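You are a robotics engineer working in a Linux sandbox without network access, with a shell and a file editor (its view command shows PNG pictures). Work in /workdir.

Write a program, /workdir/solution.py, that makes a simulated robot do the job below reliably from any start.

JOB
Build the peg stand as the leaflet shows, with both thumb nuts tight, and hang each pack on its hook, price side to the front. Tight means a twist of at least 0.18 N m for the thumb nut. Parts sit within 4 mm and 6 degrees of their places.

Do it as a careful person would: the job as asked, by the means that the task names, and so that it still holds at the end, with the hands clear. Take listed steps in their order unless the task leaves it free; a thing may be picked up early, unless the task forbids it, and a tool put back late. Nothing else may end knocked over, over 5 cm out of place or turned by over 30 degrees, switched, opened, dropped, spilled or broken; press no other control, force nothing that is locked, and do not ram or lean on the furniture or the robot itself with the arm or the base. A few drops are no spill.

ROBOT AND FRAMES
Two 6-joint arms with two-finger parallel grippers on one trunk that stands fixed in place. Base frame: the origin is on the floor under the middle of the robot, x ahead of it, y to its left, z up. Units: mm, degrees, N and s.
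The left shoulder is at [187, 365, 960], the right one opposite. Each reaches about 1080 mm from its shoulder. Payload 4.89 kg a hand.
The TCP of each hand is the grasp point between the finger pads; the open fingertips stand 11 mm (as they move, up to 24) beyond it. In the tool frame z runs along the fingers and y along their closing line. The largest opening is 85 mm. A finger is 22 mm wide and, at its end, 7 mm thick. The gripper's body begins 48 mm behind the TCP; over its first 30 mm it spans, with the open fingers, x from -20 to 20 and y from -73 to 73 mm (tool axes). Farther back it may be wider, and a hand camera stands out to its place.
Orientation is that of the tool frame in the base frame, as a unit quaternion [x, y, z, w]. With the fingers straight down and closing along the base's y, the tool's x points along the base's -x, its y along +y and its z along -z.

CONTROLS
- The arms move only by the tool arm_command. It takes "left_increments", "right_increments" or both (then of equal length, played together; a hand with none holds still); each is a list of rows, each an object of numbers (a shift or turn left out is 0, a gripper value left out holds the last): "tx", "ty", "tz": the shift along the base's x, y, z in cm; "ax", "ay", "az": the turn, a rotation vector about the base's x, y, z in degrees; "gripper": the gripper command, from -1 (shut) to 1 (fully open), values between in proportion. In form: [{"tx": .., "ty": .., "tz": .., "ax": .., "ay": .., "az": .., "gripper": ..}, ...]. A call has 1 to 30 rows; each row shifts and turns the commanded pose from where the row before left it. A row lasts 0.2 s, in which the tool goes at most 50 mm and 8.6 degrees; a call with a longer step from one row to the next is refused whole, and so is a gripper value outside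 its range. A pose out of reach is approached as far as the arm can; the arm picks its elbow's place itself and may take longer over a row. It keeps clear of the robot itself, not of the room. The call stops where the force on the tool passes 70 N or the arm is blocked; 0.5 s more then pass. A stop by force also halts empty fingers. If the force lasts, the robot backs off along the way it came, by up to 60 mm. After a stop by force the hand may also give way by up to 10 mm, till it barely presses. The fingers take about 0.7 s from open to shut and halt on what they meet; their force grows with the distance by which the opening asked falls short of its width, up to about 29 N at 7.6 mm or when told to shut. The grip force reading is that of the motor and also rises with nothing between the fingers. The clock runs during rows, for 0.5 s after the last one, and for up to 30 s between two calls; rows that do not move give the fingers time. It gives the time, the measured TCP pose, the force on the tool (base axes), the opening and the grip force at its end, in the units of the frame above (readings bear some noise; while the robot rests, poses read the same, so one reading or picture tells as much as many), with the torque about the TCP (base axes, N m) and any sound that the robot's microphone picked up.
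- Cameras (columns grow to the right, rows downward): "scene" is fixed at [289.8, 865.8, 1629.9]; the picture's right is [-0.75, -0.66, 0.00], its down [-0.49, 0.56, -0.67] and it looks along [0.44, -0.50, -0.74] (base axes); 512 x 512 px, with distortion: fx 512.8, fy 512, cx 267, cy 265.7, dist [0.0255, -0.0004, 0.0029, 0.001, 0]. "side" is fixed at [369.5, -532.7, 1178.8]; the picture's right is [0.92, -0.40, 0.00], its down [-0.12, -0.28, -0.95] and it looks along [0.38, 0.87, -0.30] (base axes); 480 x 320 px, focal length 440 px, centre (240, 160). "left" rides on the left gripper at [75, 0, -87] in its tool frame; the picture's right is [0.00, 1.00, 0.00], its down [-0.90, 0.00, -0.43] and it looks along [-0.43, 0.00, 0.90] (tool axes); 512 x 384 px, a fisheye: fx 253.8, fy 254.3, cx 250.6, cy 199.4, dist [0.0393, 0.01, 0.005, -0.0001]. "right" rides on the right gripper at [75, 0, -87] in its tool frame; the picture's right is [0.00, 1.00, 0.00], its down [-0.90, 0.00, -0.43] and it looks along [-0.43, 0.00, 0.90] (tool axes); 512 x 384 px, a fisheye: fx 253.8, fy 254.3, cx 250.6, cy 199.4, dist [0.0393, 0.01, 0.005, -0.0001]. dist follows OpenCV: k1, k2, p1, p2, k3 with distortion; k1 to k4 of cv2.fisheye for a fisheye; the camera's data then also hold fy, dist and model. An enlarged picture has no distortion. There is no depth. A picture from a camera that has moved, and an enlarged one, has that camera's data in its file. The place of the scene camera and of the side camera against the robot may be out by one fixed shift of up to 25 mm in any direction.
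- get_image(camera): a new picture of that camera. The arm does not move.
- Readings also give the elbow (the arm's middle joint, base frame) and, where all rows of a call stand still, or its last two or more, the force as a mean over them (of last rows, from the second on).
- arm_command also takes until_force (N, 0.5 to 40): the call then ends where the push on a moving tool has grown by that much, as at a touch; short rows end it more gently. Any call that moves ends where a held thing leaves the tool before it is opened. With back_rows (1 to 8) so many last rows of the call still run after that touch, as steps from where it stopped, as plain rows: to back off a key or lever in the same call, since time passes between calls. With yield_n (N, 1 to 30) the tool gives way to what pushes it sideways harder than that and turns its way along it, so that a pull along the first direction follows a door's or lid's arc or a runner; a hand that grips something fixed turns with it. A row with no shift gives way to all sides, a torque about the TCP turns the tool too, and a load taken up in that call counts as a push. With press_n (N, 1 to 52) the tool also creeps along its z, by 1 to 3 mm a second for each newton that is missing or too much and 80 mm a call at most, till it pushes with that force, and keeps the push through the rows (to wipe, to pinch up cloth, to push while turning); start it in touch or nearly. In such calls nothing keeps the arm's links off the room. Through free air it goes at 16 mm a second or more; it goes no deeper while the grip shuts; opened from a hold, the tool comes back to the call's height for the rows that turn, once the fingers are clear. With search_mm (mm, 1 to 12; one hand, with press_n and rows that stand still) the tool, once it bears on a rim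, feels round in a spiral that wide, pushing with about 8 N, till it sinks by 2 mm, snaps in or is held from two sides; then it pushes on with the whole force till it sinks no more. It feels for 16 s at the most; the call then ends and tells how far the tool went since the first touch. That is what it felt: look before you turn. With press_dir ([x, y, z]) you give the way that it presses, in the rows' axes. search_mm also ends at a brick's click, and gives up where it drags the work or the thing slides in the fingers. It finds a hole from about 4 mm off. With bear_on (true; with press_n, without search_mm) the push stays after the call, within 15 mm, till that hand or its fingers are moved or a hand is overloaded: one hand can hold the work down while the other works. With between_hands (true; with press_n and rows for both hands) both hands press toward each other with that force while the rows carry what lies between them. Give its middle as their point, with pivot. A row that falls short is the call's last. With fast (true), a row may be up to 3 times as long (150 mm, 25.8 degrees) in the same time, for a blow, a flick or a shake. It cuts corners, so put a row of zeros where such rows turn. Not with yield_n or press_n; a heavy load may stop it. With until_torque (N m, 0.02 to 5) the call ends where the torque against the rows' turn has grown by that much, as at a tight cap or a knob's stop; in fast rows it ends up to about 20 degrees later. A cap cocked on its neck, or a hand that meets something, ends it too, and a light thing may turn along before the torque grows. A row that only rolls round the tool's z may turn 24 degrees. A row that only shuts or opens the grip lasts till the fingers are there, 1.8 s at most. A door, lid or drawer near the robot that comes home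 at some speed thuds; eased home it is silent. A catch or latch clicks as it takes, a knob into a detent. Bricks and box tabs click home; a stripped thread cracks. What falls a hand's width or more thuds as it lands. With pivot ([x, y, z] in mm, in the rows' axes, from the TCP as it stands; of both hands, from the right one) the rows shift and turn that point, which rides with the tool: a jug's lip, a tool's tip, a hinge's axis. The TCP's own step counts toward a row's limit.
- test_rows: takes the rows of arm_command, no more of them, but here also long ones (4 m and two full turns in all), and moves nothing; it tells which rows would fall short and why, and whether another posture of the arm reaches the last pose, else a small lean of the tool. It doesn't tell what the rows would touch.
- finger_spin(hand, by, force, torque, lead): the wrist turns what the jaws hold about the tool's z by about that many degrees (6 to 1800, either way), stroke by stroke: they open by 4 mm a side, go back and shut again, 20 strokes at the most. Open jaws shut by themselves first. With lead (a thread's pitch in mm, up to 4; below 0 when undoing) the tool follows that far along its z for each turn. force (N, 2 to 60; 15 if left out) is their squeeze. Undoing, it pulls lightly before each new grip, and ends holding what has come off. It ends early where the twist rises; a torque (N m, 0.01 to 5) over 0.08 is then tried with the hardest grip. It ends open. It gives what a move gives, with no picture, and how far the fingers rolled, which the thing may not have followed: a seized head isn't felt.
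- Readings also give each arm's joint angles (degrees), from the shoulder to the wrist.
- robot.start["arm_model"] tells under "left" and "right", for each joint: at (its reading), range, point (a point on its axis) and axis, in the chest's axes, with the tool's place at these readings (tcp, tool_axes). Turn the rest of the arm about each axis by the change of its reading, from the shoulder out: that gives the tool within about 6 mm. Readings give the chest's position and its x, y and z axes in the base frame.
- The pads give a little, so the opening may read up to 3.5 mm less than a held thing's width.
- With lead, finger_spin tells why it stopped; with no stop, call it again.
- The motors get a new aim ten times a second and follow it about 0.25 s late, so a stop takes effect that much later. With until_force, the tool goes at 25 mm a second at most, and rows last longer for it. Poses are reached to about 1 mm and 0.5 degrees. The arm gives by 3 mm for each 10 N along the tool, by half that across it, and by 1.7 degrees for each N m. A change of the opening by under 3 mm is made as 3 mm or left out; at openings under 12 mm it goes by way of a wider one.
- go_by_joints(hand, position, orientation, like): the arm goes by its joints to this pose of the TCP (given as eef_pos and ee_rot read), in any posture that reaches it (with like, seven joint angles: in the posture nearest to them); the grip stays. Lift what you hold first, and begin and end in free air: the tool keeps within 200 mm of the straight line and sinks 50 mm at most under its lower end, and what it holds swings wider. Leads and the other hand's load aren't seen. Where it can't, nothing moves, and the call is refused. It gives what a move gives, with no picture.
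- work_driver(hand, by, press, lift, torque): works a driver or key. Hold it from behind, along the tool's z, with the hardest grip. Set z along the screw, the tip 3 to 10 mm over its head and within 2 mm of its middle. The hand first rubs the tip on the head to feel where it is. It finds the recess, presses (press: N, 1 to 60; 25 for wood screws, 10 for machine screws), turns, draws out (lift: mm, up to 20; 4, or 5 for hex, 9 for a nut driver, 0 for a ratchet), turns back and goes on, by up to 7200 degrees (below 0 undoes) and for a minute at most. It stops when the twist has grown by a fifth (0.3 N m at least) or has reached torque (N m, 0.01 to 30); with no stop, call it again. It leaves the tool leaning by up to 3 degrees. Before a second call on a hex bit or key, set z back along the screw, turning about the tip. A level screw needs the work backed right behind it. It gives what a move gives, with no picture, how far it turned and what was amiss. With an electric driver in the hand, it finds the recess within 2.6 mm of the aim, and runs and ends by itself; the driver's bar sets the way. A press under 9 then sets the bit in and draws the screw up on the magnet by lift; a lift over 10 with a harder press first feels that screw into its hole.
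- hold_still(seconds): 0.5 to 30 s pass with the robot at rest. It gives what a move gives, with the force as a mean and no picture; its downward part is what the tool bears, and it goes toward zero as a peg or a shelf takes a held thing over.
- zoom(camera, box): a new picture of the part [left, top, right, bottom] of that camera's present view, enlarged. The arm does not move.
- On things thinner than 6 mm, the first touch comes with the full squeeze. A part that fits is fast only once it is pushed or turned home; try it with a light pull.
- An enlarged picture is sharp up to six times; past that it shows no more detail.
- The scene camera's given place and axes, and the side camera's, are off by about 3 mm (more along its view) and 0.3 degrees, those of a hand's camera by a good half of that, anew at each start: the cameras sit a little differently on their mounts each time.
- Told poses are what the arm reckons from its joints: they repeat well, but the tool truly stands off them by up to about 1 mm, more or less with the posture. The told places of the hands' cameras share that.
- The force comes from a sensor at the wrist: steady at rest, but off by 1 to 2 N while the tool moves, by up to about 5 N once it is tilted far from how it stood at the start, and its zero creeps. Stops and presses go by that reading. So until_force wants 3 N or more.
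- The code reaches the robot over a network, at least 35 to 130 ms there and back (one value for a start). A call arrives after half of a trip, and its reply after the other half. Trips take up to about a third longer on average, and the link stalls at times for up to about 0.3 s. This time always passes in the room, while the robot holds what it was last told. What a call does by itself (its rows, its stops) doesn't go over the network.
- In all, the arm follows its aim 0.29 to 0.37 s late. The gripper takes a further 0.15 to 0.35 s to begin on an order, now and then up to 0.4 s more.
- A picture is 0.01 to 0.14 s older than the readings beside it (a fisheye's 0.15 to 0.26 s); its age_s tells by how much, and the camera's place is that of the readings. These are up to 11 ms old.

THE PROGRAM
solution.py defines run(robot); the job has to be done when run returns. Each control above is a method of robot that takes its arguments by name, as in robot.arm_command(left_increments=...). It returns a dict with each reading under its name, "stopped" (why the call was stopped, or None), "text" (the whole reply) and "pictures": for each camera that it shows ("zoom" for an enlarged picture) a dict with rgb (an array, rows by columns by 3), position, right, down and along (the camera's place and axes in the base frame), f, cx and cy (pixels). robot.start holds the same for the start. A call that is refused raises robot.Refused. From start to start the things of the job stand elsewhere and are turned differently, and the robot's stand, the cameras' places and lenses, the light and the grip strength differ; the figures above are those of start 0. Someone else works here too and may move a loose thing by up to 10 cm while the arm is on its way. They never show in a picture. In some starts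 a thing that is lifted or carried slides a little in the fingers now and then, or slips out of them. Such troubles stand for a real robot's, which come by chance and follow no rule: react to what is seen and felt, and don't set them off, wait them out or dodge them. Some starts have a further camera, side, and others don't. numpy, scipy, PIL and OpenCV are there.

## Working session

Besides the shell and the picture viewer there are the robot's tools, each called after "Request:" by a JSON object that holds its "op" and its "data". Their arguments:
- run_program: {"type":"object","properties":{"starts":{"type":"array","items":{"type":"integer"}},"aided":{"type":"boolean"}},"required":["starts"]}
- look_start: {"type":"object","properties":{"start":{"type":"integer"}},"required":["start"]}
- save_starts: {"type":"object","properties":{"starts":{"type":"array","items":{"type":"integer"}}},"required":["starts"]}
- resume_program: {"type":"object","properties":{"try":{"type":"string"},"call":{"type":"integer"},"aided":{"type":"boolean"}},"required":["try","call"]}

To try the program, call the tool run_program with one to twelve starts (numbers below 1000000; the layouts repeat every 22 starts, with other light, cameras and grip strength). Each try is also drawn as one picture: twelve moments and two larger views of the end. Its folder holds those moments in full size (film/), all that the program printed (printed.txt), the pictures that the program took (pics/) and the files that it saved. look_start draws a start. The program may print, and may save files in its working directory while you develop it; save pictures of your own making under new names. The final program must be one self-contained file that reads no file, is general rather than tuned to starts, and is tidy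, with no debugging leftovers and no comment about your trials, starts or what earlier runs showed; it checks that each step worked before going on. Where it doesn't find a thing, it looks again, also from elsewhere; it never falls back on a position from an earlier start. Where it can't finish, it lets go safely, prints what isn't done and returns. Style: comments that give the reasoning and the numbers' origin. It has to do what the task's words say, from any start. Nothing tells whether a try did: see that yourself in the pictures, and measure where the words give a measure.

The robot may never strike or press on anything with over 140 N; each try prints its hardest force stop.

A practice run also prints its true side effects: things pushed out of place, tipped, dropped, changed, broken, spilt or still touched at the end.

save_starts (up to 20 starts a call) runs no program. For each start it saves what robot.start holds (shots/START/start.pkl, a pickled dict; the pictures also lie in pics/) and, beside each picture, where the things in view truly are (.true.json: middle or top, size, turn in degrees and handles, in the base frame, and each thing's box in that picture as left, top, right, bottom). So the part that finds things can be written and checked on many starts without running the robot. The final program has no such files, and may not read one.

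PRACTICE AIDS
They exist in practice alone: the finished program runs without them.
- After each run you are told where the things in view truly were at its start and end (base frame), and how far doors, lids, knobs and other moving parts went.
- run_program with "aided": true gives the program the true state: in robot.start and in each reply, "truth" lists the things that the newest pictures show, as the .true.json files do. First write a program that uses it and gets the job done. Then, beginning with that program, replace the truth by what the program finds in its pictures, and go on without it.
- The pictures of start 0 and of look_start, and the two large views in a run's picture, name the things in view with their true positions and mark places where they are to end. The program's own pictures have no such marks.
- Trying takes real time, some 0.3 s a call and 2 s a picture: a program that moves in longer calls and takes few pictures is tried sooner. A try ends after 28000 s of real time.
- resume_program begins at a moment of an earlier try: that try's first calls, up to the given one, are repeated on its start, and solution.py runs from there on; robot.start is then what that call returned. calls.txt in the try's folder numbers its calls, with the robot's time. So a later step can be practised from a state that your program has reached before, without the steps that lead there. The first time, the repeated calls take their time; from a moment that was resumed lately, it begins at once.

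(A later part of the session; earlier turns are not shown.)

View /tmp/m.png

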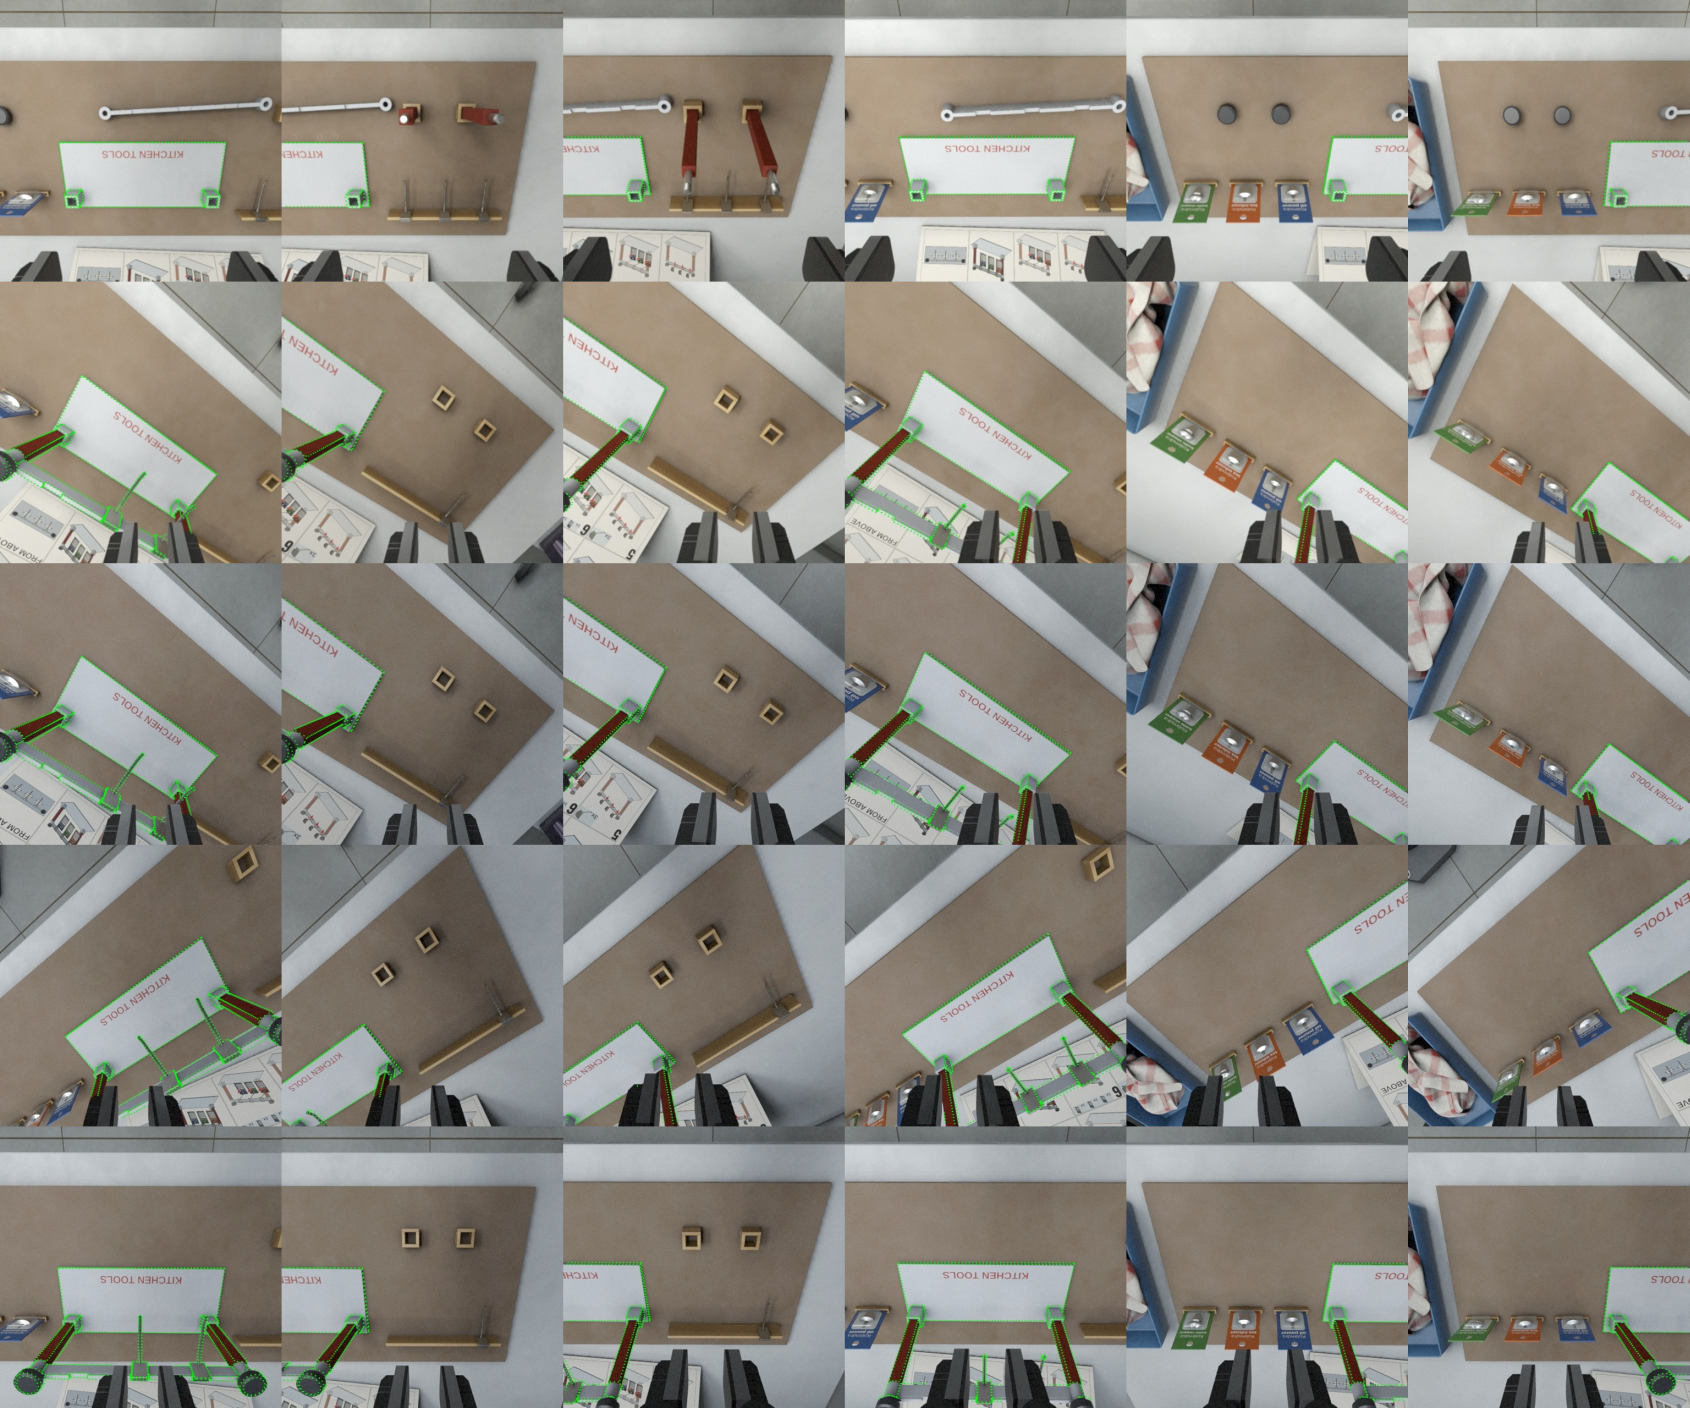

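```bash
cd /workdir; for s in 22 3 1 5 6; do echo "== $s"; grep -e '  more' -e 'check.*nut' runs/020_start$s/log.txt | awk '/more/{printf "%.0f:%s ",$4,$5} /check/{print ""}'; done; grep -n "" runs/020_start22/calls.txt | sed -n '205,216p' | cut -c1-260
```

```text
== 22

-34:0.08 -46:0.13 -58:0.21 -66:0.20 -75:0.24 -81:0.20 -90:0.14 -103:0.17 -114:0.15 -126:0.26 -130:0.19 -141:0.15 -152:0.22 -161:0.22 158:0.26 153:0.24 148:0.21 139:0.27 135:0.24 129:0.19 119:0.17 107:0.23 100:0.19 90:0.24 84:0.19 74:0.15 62:0.21 54:0.21 46:0.26 41:0.23 34:0.18 24:0.22 16:0.27 13:0.26 9:0.19 -1:0.32 

-30:0.15 -42:0.16 -54:0.23 -61:0.23 -68:0.15 -80:0.13 -91:0.20 -101:0.25 -106:0.23 -113:0.18 -123:0.13 -135:0.19 -145:0.21 -153:0.21 -162:0.12 153:0.16 141:0.17 129:0.15 117:0.24 111:0.20 102:0.11 90:0.22 83:0.18 72:0.25 67:0.19 57:0.10 45:0.19 35:0.19 26:0.25 20:0.18 9:0.06 -4:0.26 -8:0.19 -18:0.28 -22:0.25 -26:0.21 -35:0.16 -46:0.19 -57:0.19 -67:0.27 -70:0.25 -75:0.19 -85:0.12 -97:0.27 -100:0.25 -106:0.22 -112:0.31 
== 3

-33:0.12 -45:0.24 -51:0.23 -58:0.21 -66:0.25 -70:0.21 -78:0.18 -89:0.17 -101:0.25 -106:0.21 -114:0.24 -120:0.22 -128:0.16 -140:0.21 -148:0.24 -153:0.20 -162:0.24 160:0.23 153:0.27 150:0.24 144:0.22 137:0.13 125:0.25 120:0.25 115:0.22 107:0.27 104:0.28 

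-34:0.16 -46:0.20 -54:0.22 -62:0.23 -69:0.17 -81:0.18 -92:0.23 -99:0.20 -108:0.21 -117:0.17 -129:0.19 -139:0.23 -146:0.22 -153:0.24 -159:0.22 -166:0.15 153:0.16 141:0.14 129:0.23 123:0.20 114:0.24 108:0.23 101:0.15 89:0.22 82:0.25 76:0.19 66:0.22 59:0.16 47:0.17 35:0.24 30:0.17 18:0.16 6:0.14 -6:0.19 -16:0.20 -26:0.24 -32:0.22 -39:0.12 -51:0.26 -56:0.27 -59:0.27 -63:0.22 -70:0.26 -74:0.24 -80:0.20 -89:0.16 -101:0.27 -105:0.25 -110:0.22 -117:0.24 -123:0.22 -131:0.18 -142:0.20 -151:0.27 -155:0.19 -165:0.23 159:0.17 146:0.20 137:0.15 125:0.24 119:0.28 116:0.25 112:0.27 108:0.27 105:0.27 102:0.25 97:0.21 88:0.13 76:0.30 
== 1

-30:0.14 -42:0.23 -48:0.29 

-35:0.09 -46:0.22 -54:0.16 -66:0.19 -76:0.10 -88:0.20 -98:0.18 -108:0.17 -120:0.14 -132:0.19 -142:0.23 -148:0.21 -157:0.19 -167:0.11 153:0.19 143:0.10 131:0.26 127:0.23 120:0.18 110:0.21 101:0.14 89:0.18 78:0.21 70:0.24 64:0.21 56:0.14 44:0.18 33:0.24 28:0.15 15:0.15 3:0.10 -8:0.20 -18:0.23 -25:0.27 -28:0.24 -34:0.18 -45:0.08 -57:0.19 -67:0.26 -72:0.31 
== 5

-34:0.15 -46:0.19 -56:0.17 -67:0.36 

-33:0.03 -46:0.15 -58:0.25 -63:0.31 
== 6

-33:0.12 -45:0.18 -56:0.33 

-33:0.14 -45:0.24 -51:0.29 
205:205 468.0 s arm_command
206:206 471.7 s arm_command
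207:207 473.0 s arm_command
208:208 477.5 s arm_command
209:209 478.8 s arm_command
210:210 482.7 s arm_command
211:211 484.0 s arm_command
212:212 486.5 s arm_command
213:213 487.6 s arm_command
214:214 488.5 s arm_command
215:215 489.4 s arm_command
216:216 490.6 s arm_command
```

```bash
cd /workdir && wc -l src/*.py dev/*.py && ls runs | tail -20
```

```text
   264 src/10_geometry.py
   106 src/20_parts.py
   251 src/30_vision.py
   316 src/40_arm.py
   256 src/50_finding.py
   179 src/60_stand.py
   293 src/70_survey.py
   356 src/80_job.py
    49 dev/drops.py
    14 dev/exp.py
    74 dev/kin.py
    23 dev/kin_test.py
    81 dev/lib0.py
    81 dev/log.py
    16 dev/meas.py
    13 dev/ov.py
     6 dev/quiet.py
    12 dev/t1.py
    12 dev/t10.py
    14 dev/t11.py
     9 dev/t12.py
    12 dev/t13.py
    16 dev/t14.py
    19 dev/t15.py
    19 dev/t2.py
     7 dev/t3.py
     8 dev/t4.py
    15 dev/t5.py
    11 dev/t6.py
    17 dev/t7.py
     6 dev/t8.py
    21 dev/t9.py
    79 dev/tools.py
  2655 total
018_start1
018_start3
018_start4
018_start5
018_start6
019_start22
019_start24
019_start25
019_start26
019_start27
019_start29
019_start30
019_start31
019_start32
019_start33
020_start1
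020_start22
020_start3
020_start5
020_start6
```

```bash
cd /workdir && cat src/80_job.py
```

```text
# ----------------------------------------------------------------------------------------------
# The job.
# ----------------------------------------------------------------------------------------------

BACK = shift(0, 0, -60)     # from a grasp back along the tool into free air
PITCH = 1.25                # of the studs' M8 thread
TIGHT = 0.28                # N m: half again as much as is asked
PATIENCE = 6                # setbacks after which a seat is given up
# A picture that shows nothing of what is expected can upset the arithmetic too.
SETBACKS = (Trouble, ValueError, IndexError)


class Job(Workplace):

    # -- planning

    def way_out(self, seat, part, tool):
        """The tool's poses that draw a part, both given by their poses, into free air."""
        for hook in [other.part for other in self.seats if other.kind is HOOKS and other.part]:
            x, y, z = apply(inverse(hook.pose), place(part))
            if seat.kind.shape is PACK and PRONG_TIP[0] < x < 0 and np.hypot(y, z - PRONG_Z) < 10:
                return [shift(hook.at(*point) - place(part)) @ tool for point in
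                        [(max(x, PRONG_BEND[0]), 0, PRONG_Z), *THREADING[2::-1]]]
        # Only an upright part can stand in something; any other just has to clear the holders.
        lift = max(20, seat.entry + 8) if abs(part[2, 2]) > 0.95 else 20
        low = apply(part, seat.kind.shape.skin)[:, 2].min() + lift - self.foot.pose[2, 3]
        lifted = raised(tool, lift)
        return [lifted, lifted @ shift(0, 0, -max(0, 55 - low) / max(0.5, -tool[2, 2]))]

    def stopovers(self, seat, body, goal):
        """Where the body could be left to be taken anew: the wrong way round in its seat, or on
        the free strip of board before the foot."""
        for twin in WRONG_WAY_ROUND.get(body.shape, ()):
            yield Stop([pose @ twin for pose in goal.way], goal.bring)
        for rest, yaw in itertools.product(LAID_DOWN[body.shape], range(0, 360, 45)):
            for aside in (-40, 50, -130, 130, -220):
                pose = self.foot.pose @ shift(-163, aside, 0) @ turn(Z, yaw) @ rest
                skin = apply(pose, body.shape.skin)
                if all(other.gap(skin, 9) > 4 for other in self.bodies(body)):
                    yield Stop([raised(pose, 70), pose], self.set_down)
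                    break

    def plan(self, seat, body):
        """The grasp and the stop for the first leg of the body's easiest way into the seat, in as
        few legs as may be. The body is given that one of its like poses that goes with them."""
        arm, start = self.arm, Stop([body.pose])
        goal = Stop(seat.way_in(), self.hang if body.shape is PACK
                    else functools.partial(self.lower_into, seat), final=True)
        holders, obstacles = Body(HOLDERS, self.foot.pose), [Body(TABLE, self.foot.pose),
                                                             *self.bodies(body)]

        @functools.cache
        def spins(stop, grasp):
            """The part's like turns with which the tool doesn't point up, each after a cost that
            grows with the wrist's twist, the cheapest first."""
            tools = {spin: stop.way[-1] @ turn(Z, spin) @ grasp.pose
                     for spin in range(0, 360, max(seat.kind.symmetry, 30))}
            return sorted((np.linalg.norm(rotation_between(DOWN, tool)) / 4, spin)
                          for spin, tool in tools.items() if tool[2, 2] < 0.05)

        @functools.cache
        def spin_at(stop, grasp):
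            """The first of those with which the hand gets in and out, or None."""
            hand = hand_shape(grasp.opening).skin
            for _, spin in spins(stop, grasp):
                *way, tool = [pose @ turn(Z, spin) @ grasp.pose for pose in stop.way]
                if (all(other.gap(apply(tool, hand), 2) > 0.5 for other in obstacles)
                        and holders.gap(apply(tool @ BACK, hand), 2) > -8):
                    move = [tool @ BACK, tool, *(way[::-1] or self.way_out(seat, body.pose, tool))]
                    if arm.room_at(move, obstacles, grasp.opening).min() > 0.5:
                        return spin
            return None

        def leg(*ends):
            """The cost of the easiest grasp that serves at both stops, and that grasp."""
            costs = {grasp: grasp.cost + 150 * seat.failed[grasp]
                     + sum(spins(end, grasp)[0][0] for end in ends)
                     for grasp in GRASPS[body.shape] if all(spins(end, grasp) for end in ends)}
            return next(((costs[grasp], grasp) for grasp in sorted(costs, key=costs.get)
                         if all(spin_at(end, grasp) is not None for end in ends)), (np.inf, None))

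        to_go = {goal: 0}       # the stops that are as many legs from the seat, with their costs
        stopovers = [*self.stopovers(seat, body, goal)]
        for legs_left in range(3):
            if legs_left:
                to_go = {stop: min(leg(stop, nearer)[0] + cost for nearer, cost in to_go.items())
                         for stop in stopovers}
            stop = min(to_go, key=lambda stop: to_go[stop] + leg(start, stop)[0], default=goal)
            cost, grasp = leg(start, stop)
            if np.isfinite(cost + to_go.get(stop, np.inf)):
                log('plan', 'stopover' * (stop is not goal), GRASPS[body.shape].index(grasp), cost, to_go[stop], stop.way[-1])  #dev
                spin, errand = spin_at(start, grasp), stop.turned(spin_at(stop, grasp))
                body.pose = body.pose @ turn(Z, spin)
                return grasp, errand
            to_go = {stop: cost for stop, cost in to_go.items() if np.isfinite(cost)}
            if not to_go or all(spin_at(start, grasp) is None for grasp in GRASPS[body.shape]):
                break
        raise Trouble(f"the hand cannot take the {seat.kind.name} as it lies")

    # -- handling

    def take(self, seat, body, views):
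        arm, name = self.arm, seat.kind.name
        grasp, errand = self.plan(seat, body)
        self.travel(body.pose @ grasp.pose @ BACK, grasp.opening)
        # The last look comes right before the grasp, in case the part was moved meanwhile.
        view, others = arm.look(body.middle, body.shape.radius + 10), self.bodies(body)
        refined = seat.kind.body(body.pose, 1)
        for reach in (8, 4):
            fit([*views, view], [refined], others=others, reach=reach)
        still_there = fit([view], [Body(body.shape, refined.pose)], others=others)
        log('hover', still_there, err(refined))  #dev
        snap('hover', [view], [refined], others)  #dev
        if still_there < 0.25:
            self.loose[seat.kind] = []
            raise Trouble(f"the {name} is no longer where it was")
        body.pose, arm.grasp, tool = refined.pose, grasp, refined.pose @ grasp.pose
        seat.failed[grasp] += 1     # till it has lifted the part
        arm.move(tool @ BACK @ shift(0, 0, 15))
        if arm.feel(tool, force=5):
            raise Trouble(f"the fingers met something on their way to the {name}")
        arm.grip(0)
        log('gripped', arm.opening, tool)  #dev
        if not arm.gripping:
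            raise Trouble(f"the fingers did not close on the {name}")
        load = Body(body.shape, inverse(arm.pose) @ body.pose)
        way = self.way_out(seat, body.pose, arm.aim)
        if arm.feel(*way, force=15):
            raise Trouble(f"the {name} is caught")
        seat.failed[grasp] -= 1
        self.loose[seat.kind].remove(body)
        arm.load, seat.errand, seat.origin = load, errand, body.pose

    def holding_at(self, pose):
        """The tool's pose that brings its load to this one."""
        return pose @ inverse(self.arm.load.pose)

    def lower_into(self, seat, way):
        """Lower the load into the seat. Where it stands on a rim, try again a little aside."""
        arm, home = self.arm, way[-1]
        self.travel(self.holding_at(way[0]))
        self.call_helper()
        self.measure_load(seat.mouth)
        arm.move(self.holding_at(raised(home, seat.entry + 5)), step=15)
        self.measure_load(seat.mouth)
        for miss in [(0, 0)] + [radius * np.array([np.cos(angle), np.sin(angle)])
                                for radius in (1, 2) for angle in np.radians(range(0, 360, 60))]:
            target = shift(*miss, 0) @ home
            arm.move(self.holding_at(raised(target, seat.entry + 3)), step=10)
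            touched = arm.feel(self.holding_at(raised(target, -4)), force=5, step=2.5)
            short = arm.held.pose[2, 3] - target[2, 3]
            log('peck', np.array(miss, float), touched, short, arm.reading('wrist_force'))  #dev
            if not touched:
                raise Trouble(f"the {seat.name} meets nothing where it should sit")
            if short < seat.play:
                return
        raise Trouble(f"the {seat.name} does not go home")

    def hang(self, way):
        """Thread the held pack onto a prong."""
        arm, hole = self.arm, (0, 0, -30)
        self.travel(self.holding_at(shift(0.8 * (place(way[0]) - place(way[1]))) @ way[0]))
        self.call_helper()
        self.measure_load(hole)
        for _ in range(3):
            arm.move(self.holding_at(way[0]), step=10)
            self.measure_load(hole)
            arm.move(self.holding_at(way[0]), step=10)
            if not arm.feel(*map(self.holding_at, way[1:-1]), force=4, step=2.5):
                self.measure_load(hole)
                arm.move(self.holding_at(way[-1]), step=2)
                return
        raise Trouble("the pack does not go onto the prong")

    def set_down(self, way):
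        self.travel(self.holding_at(way[0]))
        self.arm.feel(self.holding_at(raised(way[-1], -12)), force=4)

    def let_go(self, seat):
        """Open and draw back. The part counts as loose till it is seen to sit in its seat."""
        arm, body = self.arm, self.arm.held
        arm.grip(arm.grasp.opening)
        arm.load = arm.grasp = seat.errand = None
        self.loose.setdefault(seat.kind, []).insert(0, body)
        arm.move(arm.aim @ BACK, step=12)
        self.park(self.helper)

    def twist(self, count):
        """The torque with which the hand turns clockwise, as the mean of some readings."""
        readings = [self.arm.reading("torque")[2]]
        for _ in range(count - 1):
            self.arm.send([{}])
            readings.append(self.arm.reading("torque")[2])
        return np.mean(readings)

    def tighten(self, seat):
        """Turn the nut down in strokes over the whole range of the wrist, then in small steps
        till the wrist holds the twist that counts as tight."""
        arm, grasp, down = self.arm, Grasp(GRASPS[NUT][0].pose, 30, 38), raised(seat.where(),
                                                                                -NUT_TRAVEL)
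        tool, lowest = shift(place(seat.part.pose)) @ grasp.pose, (down @ grasp.pose)[2, 3]
        self.travel(raised(tool, 30), grasp.opening)
        arm.grasp = grasp
        if arm.feel(tool, force=5):
            raise Trouble("the fingers met something on their way to the thumb nut")
        zero, twist = self.twist(5), 0
        for _ in range(10):     # the thread takes six or seven
            arm.roll(165 - arm.joints[-1])
            arm.grip(0)
            if not arm.gripping:
                raise Trouble("the fingers did not close on the thumb nut")
            while twist < TIGHT and arm.joints[-1] > -160:
                left = arm.joints[-1] + 165
                if twist < 0.06 and arm.roll(-left, min(left * PITCH / 360, arm.aim[2, 3] - lowest),
                                             until_torque=0.1):
                    break
                # A stop by torque relaxes the wrist, and the twist then grows by 0.01 a degree.
                arm.roll(-np.clip((TIGHT + 0.03 - twist) / 0.012, 3, 12))
                twist = self.twist(3) - zero
                log('  more', arm.joints[-1], twist)  #dev
            log('stroke', arm.opening, arm.joints[-1], place(arm.pose), arm.reading('wrist_force'))  #dev
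            arm.grip(grasp.opening)
            if twist >= TIGHT:
                break
        arm.move(arm.aim @ BACK, step=20)
        arm.grasp = None
        for other in self.seats:        # the twist swings the rail and the other post a little
            other.stale = other.part is not None
        if twist < TIGHT:
            raise Trouble(f"the {seat.name} does not get tight")
        seat.part.pose = down
        if not self.check(seat) or seat.part.pose[2, 3] > down[2, 3] + 3:
            raise Trouble(f"the {seat.name} is not down on the rail")

    # -- one seat after the other

    def review(self, seat):
        """Measure a part anew. If it has left its seat it is to be fetched again, unless that
        cannot be since something rests on it."""
        if not self.check(seat) and not any(other.part for other in self.seats if seat in other.base):
            self.loose.setdefault(seat.kind, []).insert(0, seat.part)
            seat.part, seat.done = None, False
            raise Trouble(f"the {seat.name} does not sit right")

    def fill(self, seat):
        for other in (*seat.base, seat):
            if other.stale and not seat.errand:
                self.review(other)
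        for _ in range(4):      # legs of the part's way
            if seat.part:
                break
            if not seat.errand:
                body, views = self.locate(seat)
                if seat.holds(body):
                    seat.part = self.loose[seat.kind].pop(0)
                    break
                self.take(seat, body, views)
            errand = seat.errand
            errand.bring(errand.way)
            self.let_go(seat)
            if errand.final:
                seat.part = self.loose[seat.kind].pop(0)
                self.review(seat)
        if not seat.part:
            raise Trouble(f"the {seat.kind.name} does not come to lie so that it can be put in")
        if seat.kind is NUTS:
            self.tighten(seat)
        seat.done = True

    def recover(self, seat):
        """Bring the hand into free air. A part that it still holds is given a second try, and
        after that is put back, to begin afresh."""
        arm = self.arm
        arm.send([{}] * 3)
        arm.resync()
        log('recover', arm.pose, arm.opening, bool(seat.errand), fallen(seat))  #dev
        if seat.errand and not arm.gripping:    # it may have struck other parts as it fell
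            arm.load, seat.errand, self.loose = None, None, {}
        if arm.grasp and not seat.errand:
            arm.grip(arm.grasp.opening)
        way = self.way_out(seat, arm.held.pose, arm.aim) if seat.errand else [arm.aim @ BACK]
        if arm.grasp and not self.free(arm.aim) and arm.path(way, 8):
            arm.move(*way, step=8)
        arm.grasp = arm.grasp if seat.errand else None
        self.park(self.helper)
        if seat.errand and seat.setbacks % 2 == 0:
            seat.failed[arm.grasp] += 1
            self.set_down([raised(seat.origin, 70), seat.origin])
            self.let_go(seat)
            self.loose = {}

    def set_back(self, seat, trouble):
        """Note a setback and recover from it; whatever was touched may have moved."""
        print(f"{seat.name}: {trouble}")
        trace(trouble)  #dev
        seat.setbacks += 1
        self.strays.add(seat.kind)
        for other in self.seats:
            other.stale = other.part is not None
        for _ in range(3):
            try:
                return self.recover(seat)
            except SETBACKS as further:
                print(f"{seat.name}: {further}")
                trace(further)  #dev
        raise Trouble("the hand does not get free")

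    def next_seat(self):
        """The first seat that is still to be filled; at last, the packs that may have been
        knocked off since they were hung."""
        seats = [seat for seat in self.seats if seat.setbacks < PATIENCE and seat.ready]
        return next(itertools.chain((seat for seat in seats if not seat.done),
                                    (seat for seat in seats if seat.stale and seat.kind.shape is PACK)),
                    None)

    def build(self):
        while seat := self.next_seat():
            try:
                self.fill(seat)
            except SETBACKS as trouble:
                self.set_back(seat, trouble)
            checkpoint(self)  #dev

    def finish(self):
        """Lower what the hand still holds till it rests on something, and take the hands away."""
        arm = self.arm
        arm.resync()
        for seat in self.seats:
            if seat.errand:
                arm.feel(raised(arm.aim, self.foot.pose[2, 3] - arm.aim[2, 3]), force=4)
                self.let_go(seat)
        self.park(self.helper)
        self.park(arm)


def attempt(step):
    """Do a step; tell if it came to its end."""
    try:
        step()
    except SETBACKS as trouble:
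        print(trouble)
        trace(trouble)  #dev
        return False
    return True


def run(robot):
    job = Job(robot)
    if any(attempt(job.prepare) for _ in range(3)):
        checkpoint(job)  #dev
        attempt(job.build)
    attempt(job.finish)
    left = [seat.name for seat in job.seats if not seat.done] if job.seats else ["the whole job"]
    print("Not done: " + ", ".join(left) if left else "The stand is built and the packs are hung.")
```

```bash
cd /workdir && cat src/70_survey.py
```

```text
# ----------------------------------------------------------------------------------------------
# Knowing what is where.
# ----------------------------------------------------------------------------------------------

SHOULDERS = {"left": np.array([187.0, 365, 960]), "right": np.array([187.0, -365, 960])}
CLEAR_HEIGHT = 150.0    # this far over its shoulder, a hand clears all that stands on the table
# In the foot's frame: the table, the layer over it in which the parts' 40 mm high holders stand,
# and the room that the pictures of a survey cover.
TABLE = Shape([box((-400, 400), (-800, 800), (-60, 0))], spacing=400)
HOLDERS = Shape([box((-400, 400), (-800, 800), (-60, 50))], spacing=400)
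SURVEYED = Shape([box((-280, 130), (-480, 480), (0, 250))], spacing=400)
# The big and plain parts come first, so that they are known where they hide the small ones.
SUPPLY = {POSTS: 2, **{kind: 1 for kind in PACKS.values()}, RAILS: 1, NUTS: 2, HOOKS: 3}
# Seen from close by, a true part has a merit of 0.4 to 0.8; a chance fit seldom reaches 0.35.
LIKELY, SURE = 0.35, 0.45


def vantage(point, azimuth, pitch, away):
    """A pose of the tool from which its camera sees the point beside the fingers."""
    return shift(point) @ turn(Z, azimuth) @ turn(Y, -pitch) @ DOWN @ shift(-30, 0, -away)


class Workplace:
    """The two arms, and what their cameras have shown. The left one works, the right one watches."""

    def __init__(self, robot):
        self.link = Link(robot)
        self.arm, self.helper = Arm(self.link, "left"), Arm(self.link, "right")
        self.arm.other, self.helper.other = self.helper, self.arm
        self.foot, self.board, self.order, self.seats = None, None, None, []
        self.loose = {}         # for each kind, where its loose parts may be, the likeliest first
        self.strays = set()     # the kinds of which a part may lie in any way
        self.surveys = 0

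    def missing(self, kind):
        """How many parts of the kind are neither in the stand nor in the hand."""
        return SUPPLY[kind] - sum(seat.kind is kind and bool(seat.part or seat.errand)
                                  for seat in self.seats)

    def stand(self):
        return [self.foot, *(seat.part for seat in self.seats if seat.part)]

    def bodies(self, *but):
        loose = [body for kind, found in self.loose.items() for body in found[:self.missing(kind)]]
        return [body for body in self.stand() + loose if body not in but]

    # -- moving about

    def obstacles(self, arm):
        return [Body(HOLDERS, self.foot.pose), arm.other.hand, arm.other.forearm, *self.bodies()]

    def travel(self, goal, opening=None, arm=None):
        arm = arm or self.arm
        arm.travel(goal, self.obstacles(arm), opening)

    def free(self, pose, arm=None):
        arm = arm or self.arm
        return arm.room_at([pose], self.obstacles(arm), arm.opening).min() > 10

    def park(self, arm):
        rest = shift(SHOULDERS[arm.side] + (300, 0, CLEAR_HEIGHT)) @ DOWN
        if distance(arm.pose, rest) < 5:
            return
        if self.foot is None:
            arm.move(raised(arm.aim, max(0, rest[2, 3] - arm.aim[2, 3])), rest)
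        else:
            self.travel(rest, arm=arm)

    def watch(self, arm, body, poses):
        """Bring the arm to the first of the poses, or to a later one from which less of the body
        is hidden. Tells if any was free."""
        skin = apply(body.pose, body.shape.skin[::5])
        others = [arm.other.hand, *self.bodies(body)]
        hidden = [np.any([other.hides(skin, place(pose @ CAMERA), 0) for other in others],
                         axis=0).mean() for pose in poses]
        for index in np.argsort(hidden + 0.3 * np.linspace(0, 1, len(poses)) ** 0.5):
            if self.free(poses[index], arm):
                self.travel(poses[index], arm=arm)
                return True
        return False

    # -- getting to know the table

    def find_foot(self):
        self.park(self.arm)
        for ahead, aside in ((590, 0), (520, -200), (520, 200), (420, 0), (420, -400)):
            self.arm.move(shift(SHOULDERS["left"] + (ahead, aside, CLEAR_HEIGHT)) @ DOWN)
            foot = spot_foot(self.arm.look_wide())
            if foot is not None:
                return foot
        raise Trouble("the foot of the stand is not to be seen")

    def survey(self):
        """Six overlapping pictures of the board; each new survey takes them from other angles."""
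        views, yaw = [], (0, 35, -35)[self.surveys % 3]
        self.surveys += 1
        for ahead, aside in ((-85, 0), (-85, 260), (-230, 260), (-230, 0), (-230, -260), (-85, -260)):
            pose = (self.foot.pose @ shift(ahead, aside, 360) @ turn(Y, -15 * (ahead < -100))
                    @ turn(Z, yaw) @ DOWN)
            if self.free(pose):
                self.travel(pose)
                views.append(self.arm.look(self.foot.at(-65, aside, 0), 215))
        snap('survey', views, self.stand())  #dev
        return views

    def follow_stand(self, views):
        """The foot is a loose thing too. If it was moved, what is built on it has gone along."""
        foot = self.foot.loosened(3, 3, 0, 0, 0, 1)
        search(views, foot, 100, (X, Y), np.outer(range(-30, 31, 3), Z), steps=24)
        foot.guess = foot.pose
        if fit(views, [foot], reach=8) > 0.4 and distance(foot.pose, self.foot.pose) > 2:
            log('FOOT MOVED', foot.pose, foot.support)  #dev
            move = foot.pose @ inverse(self.foot.pose)
            for body in self.stand():
                body.pose = move @ body.pose

    def take_stock(self, views, wanted=None, region=None):
        """Find the loose parts: as they come, or in any way they may lie if some are missing."""
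        self.loose = {}
        for kind in filter(self.missing, SUPPLY):
            # A part that slipped over its seat may have fallen into it.
            hints = [pose for seat in self.seats if seat.kind is kind is wanted and not seat.part
                     and seat.ready and seat.setbacks for pose in seat.way_in()[1:]]
            count, known = self.missing(kind), self.bodies()
            if kind not in self.strays:
                found = hunt(views, kind, count, kind.rests[:1], self.board, known, hints)
                if sum(body.merit > SURE for body in found) < (count if kind is wanted else 1):
                    self.strays.add(kind)
            if kind in self.strays:
                found = hunt(views, kind, count, kind.rests, region or self.board, known, hints)
            self.loose[kind] = found
            log('stock', kind.name, 'STRAY' * (kind in self.strays), *[err(b) + ';' for b in found])  #dev

    def calibrate(self):
        """Learn how the camera sits on the hand by looking at the sockets from many sides: rolls
        tell its place across the tool, and leans its place along it."""
        left, right = (self.foot.pose @ shift(0, y, SOCKET_TOP) for y in (SPAN, -SPAN))
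        sights = [(left, turn(Z, yaw), away) for yaw, away in (
            (0, 140), (90, 140), (170, 140), (170, 45), (90, 45), (0, 45), (-90, 45), (-90, 140))]
        sights += [(socket, turn(Z, azimuth) @ turn(Y, -28), 90)
                   for socket, azimuth in ((left, -80), (left, -40), (left, 40), (right, 80),
                                           (right, 40), (right, -40))]
        sights += [(right, np.eye(4), 140), (right, np.eye(4), 45)]
        views = []
        for socket, attitude, away in sights:
            pose = socket @ attitude @ DOWN @ shift(0, 0, -away)
            if self.free(pose):
                self.travel(pose)
                views.append(self.arm.look(place(socket), 35))
        self.foot = self.foot.loosened(3, 3, 3, 0.05, 0.05, 1)
        fit(views, [self.foot], [self.arm.mount], reach=22)
        if fit(views, [self.foot], [self.arm.mount], reach=8) < 0.4:
            raise Trouble("the camera could not be calibrated on the foot")
        log('calibrated', len(views), self.foot.pose, self.foot.support, self.arm.mount.pose)  #dev

    def read_leaflet(self):
        """The leaflet leans behind the foot. Green specks in it are enlarged till one proves to
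        be the middle of the row of packs."""
        for aside in (0, 120, -120):
            self.travel(self.foot.pose @ shift(0, aside, 300) @ turn(Y, -40) @ DOWN)
            sheet = self.foot.at(230, aside, 90)
            whole = self.arm.look(sheet, 280)
            for left, top, width, height in green_prints(printed_masks(whole)):
                speck = whole.on_plane((left + width / 2, top + height / 2), sheet,
                                       axis_of(whole.pose, 2))[0]
                view = self.arm.look(speck, 90)
                order = read_order(view, view.project(speck + axis_of(self.foot.pose, 1))
                                   - view.project(speck))
                if order is not None:
                    return order
        raise Trouble("the order of the packs could not be read from the leaflet")

    def prepare(self):
        self.park(self.helper)
        self.foot = self.find_foot()
        views, self.arm.mount.pose = self.survey(), np.eye(4)
        self.foot = self.foot.loosened(4, 4, 5, 0.05, 0.05, 1)
        fit(views, [self.foot], [self.arm.mount], reach=10)
        plate = apply(self.foot.pose, grid(range(-50, 10, 5), range(-100, 101, 10), [PLATE_TOP]))
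        grey = np.median(np.vstack([view.rgb[view.pixels_of(plate)[1]] for view in views]), axis=0)
        self.arm.mount.grey = grey / grey.mean()
        self.board = find_board(views, self.foot)
        log('foot', self.foot.pose, self.foot.support, 'board', self.board.middle, self.board.shape.solids[0].half)  #dev
        self.take_stock(views)
        self.calibrate()
        self.order = self.read_leaflet()
        self.seats = plan_stand(self.foot, self.order)

    # -- looking closely

    def inspect(self, body):
        """Two pictures of a body from well apart."""
        views, radius = [], body.shape.radius + 15
        for side in (1, -1):
            poses = [vantage(body.middle, side * azimuth, pitch, max(120, radius + 45) + more)
                     for more, pitch, azimuth in itertools.product(
                         (0, 50, 110), (25, 40, 55, 10), (40, 20, 65, 90))]
            if self.watch(self.arm, body, poses):
                views.append(self.arm.look(body.middle, radius))
        if not views:
            raise Trouble("the hand finds no place to look from")
        return views

    def examine(self, kind, lead):
        """The part of the kind that is at or near the lead, and the pictures of it."""
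        body, known = lead, self.bodies(lead)
        for _ in range(2):      # once more if it was found off the pictures' middle
            views, middle = self.inspect(body), body.middle
            body = settle(views, kind, body.pose, known, False)
            if kind in self.strays or body.merit < SURE:
                near = Shape([rod(0 * Z, 250 * Z, kind.shape.radius + 10)], spacing=400)
                near = Body(near, shift(*middle[:2], self.foot.pose[2, 3]))
                body = max([body, *hunt(views, kind, 1, kind.rests, near, known, [body.pose])],
                           key=lambda found: found.merit)
            log('examined', kind.name, err(body))  #dev
            snap('inspect', views, [body], known)  #dev
            if body.merit < LIKELY or np.linalg.norm(body.middle - middle) < 20:
                break
        return body, views

    def locate(self, seat):
        """A loose part for the seat, measured closely, and the pictures of it. If it isn't where
        it was, the whole board is surveyed anew, and after a few setbacks the table too."""
        kind = seat.kind
        for fresh in (False, True):
            if fresh:
                views = self.survey()
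                self.follow_stand(views)
                self.take_stock(views, kind, Body(SURVEYED, self.foot.pose) if seat.setbacks > 2
                                else None)
            leads = self.loose.get(kind, [])
            for _ in range(min(len(leads), 4 if fresh else 1)):
                lead = min(leads[:self.missing(kind)], key=lambda b: distance(b.pose, seat.where()))
                body, views = self.examine(kind, lead)
                leads.remove(lead)
                if body.merit > LIKELY:
                    leads[:] = [body] + [other for other in leads
                                         if np.linalg.norm(other.middle - body.middle) > 20]
                    return body, views
        raise Trouble(f"no {kind.name} is to be seen")

    def check(self, seat):
        """Measure the part in a seat; tell if it sits right."""
        views = self.inspect(seat.part)
        part = settle(views, seat.kind, seat.part.pose, self.bodies(seat.part), False)
        log('check', seat.name, seat.holds(part), step_between(seat.where(), part.pose), err(part))  #dev
        snap('check', views, [part], self.bodies(seat.part))  #dev
        seat.stale = False
        if part.merit > LIKELY:
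            seat.part = part
        return part.merit > LIKELY and seat.holds(part)

    def call_helper(self):
        """The hand that holds a part sees it from one side only, and a card just edge-on. So the
        other hand watches from the front right; the stand tells exactly where its camera is."""
        held, stand = self.arm.held, [Body(body.shape, body.pose) for body in self.stand()]
        poses = [self.foot.pose @ vantage((-30, 0, 150), azimuth, pitch, away)
                 for away, pitch, azimuth in itertools.product((400, 480), (55, 40), (45, 70, 20))]
        if not self.watch(self.helper, held, poses):
            raise Trouble("the other hand finds no place to watch from")
        view = self.helper.look(self.foot.at(-30, 0, 110), 200)
        for reach in (8, 4):
            fit([view], stand, [self.helper.mount], [held], reach)
        log('helper', self.helper.pose, self.helper.mount.pose, [round(float(b.support), 2) for b in stand])  #dev
        snap('helper', [view], stand, [held])  #dev
        if stand[0].support < 0.25:
            raise Trouble("the stand is not where it was")

    def measure_load(self, mouth):
        """Measure how the load sits in the fingers. They hold it on their middle plane, but it
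        can slide in that plane and turn about their closing line."""
        arm, shape, others = self.arm, self.arm.load.shape, self.bodies()
        x, y, z = arm.pose[:3, :3].T
        near, far = (Body(shape, arm.held.pose, (0.7, 0.15, 0.7, 0.2, 1, 0.3),
                          inverse(arm.load.pose) @ shift(0, 0, 15)) for _ in range(2))
        views = [self.helper.look(near.middle, shape.radius + 25), arm.look(near.at(*mouth), 60)]
        # From one turn to the next, the far end of the load moves by 3 mm.
        step = np.degrees(3 / (np.linalg.norm(near.middle - place(arm.pose)) + shape.radius))
        search(views, far, 12, (x, z), np.outer(step * np.arange(-6, 7), y), others, 8)
        search(views, far, 3, (x, z), np.outer(step / 3 * np.arange(-3, 4), y), others, 6)
        far.guess = far.pose
        for body, reach in itertools.product((near, far), (8, 4)):
            fit(views, [body], others=others, reach=reach)
        # A slide is believed only where it fits clearly better than none.
        held = far if far.support > near.support + 0.05 else near
        rel = lambda b: step_between(arm.pose @ arm.load.pose @ b.pivot, b.pose @ b.pivot)[[0, 2, 4]]  #dev
        log('in hand', 'SLID' * (held is far), rel(near), near.support, rel(far), far.support, err(held))  #dev
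        snap('hand', views, [held], others)  #dev
        if held.support < 0.25:
            raise Trouble("the part is not to be seen in the hand")
        arm.load.pose = inverse(arm.pose) @ held.pose
```

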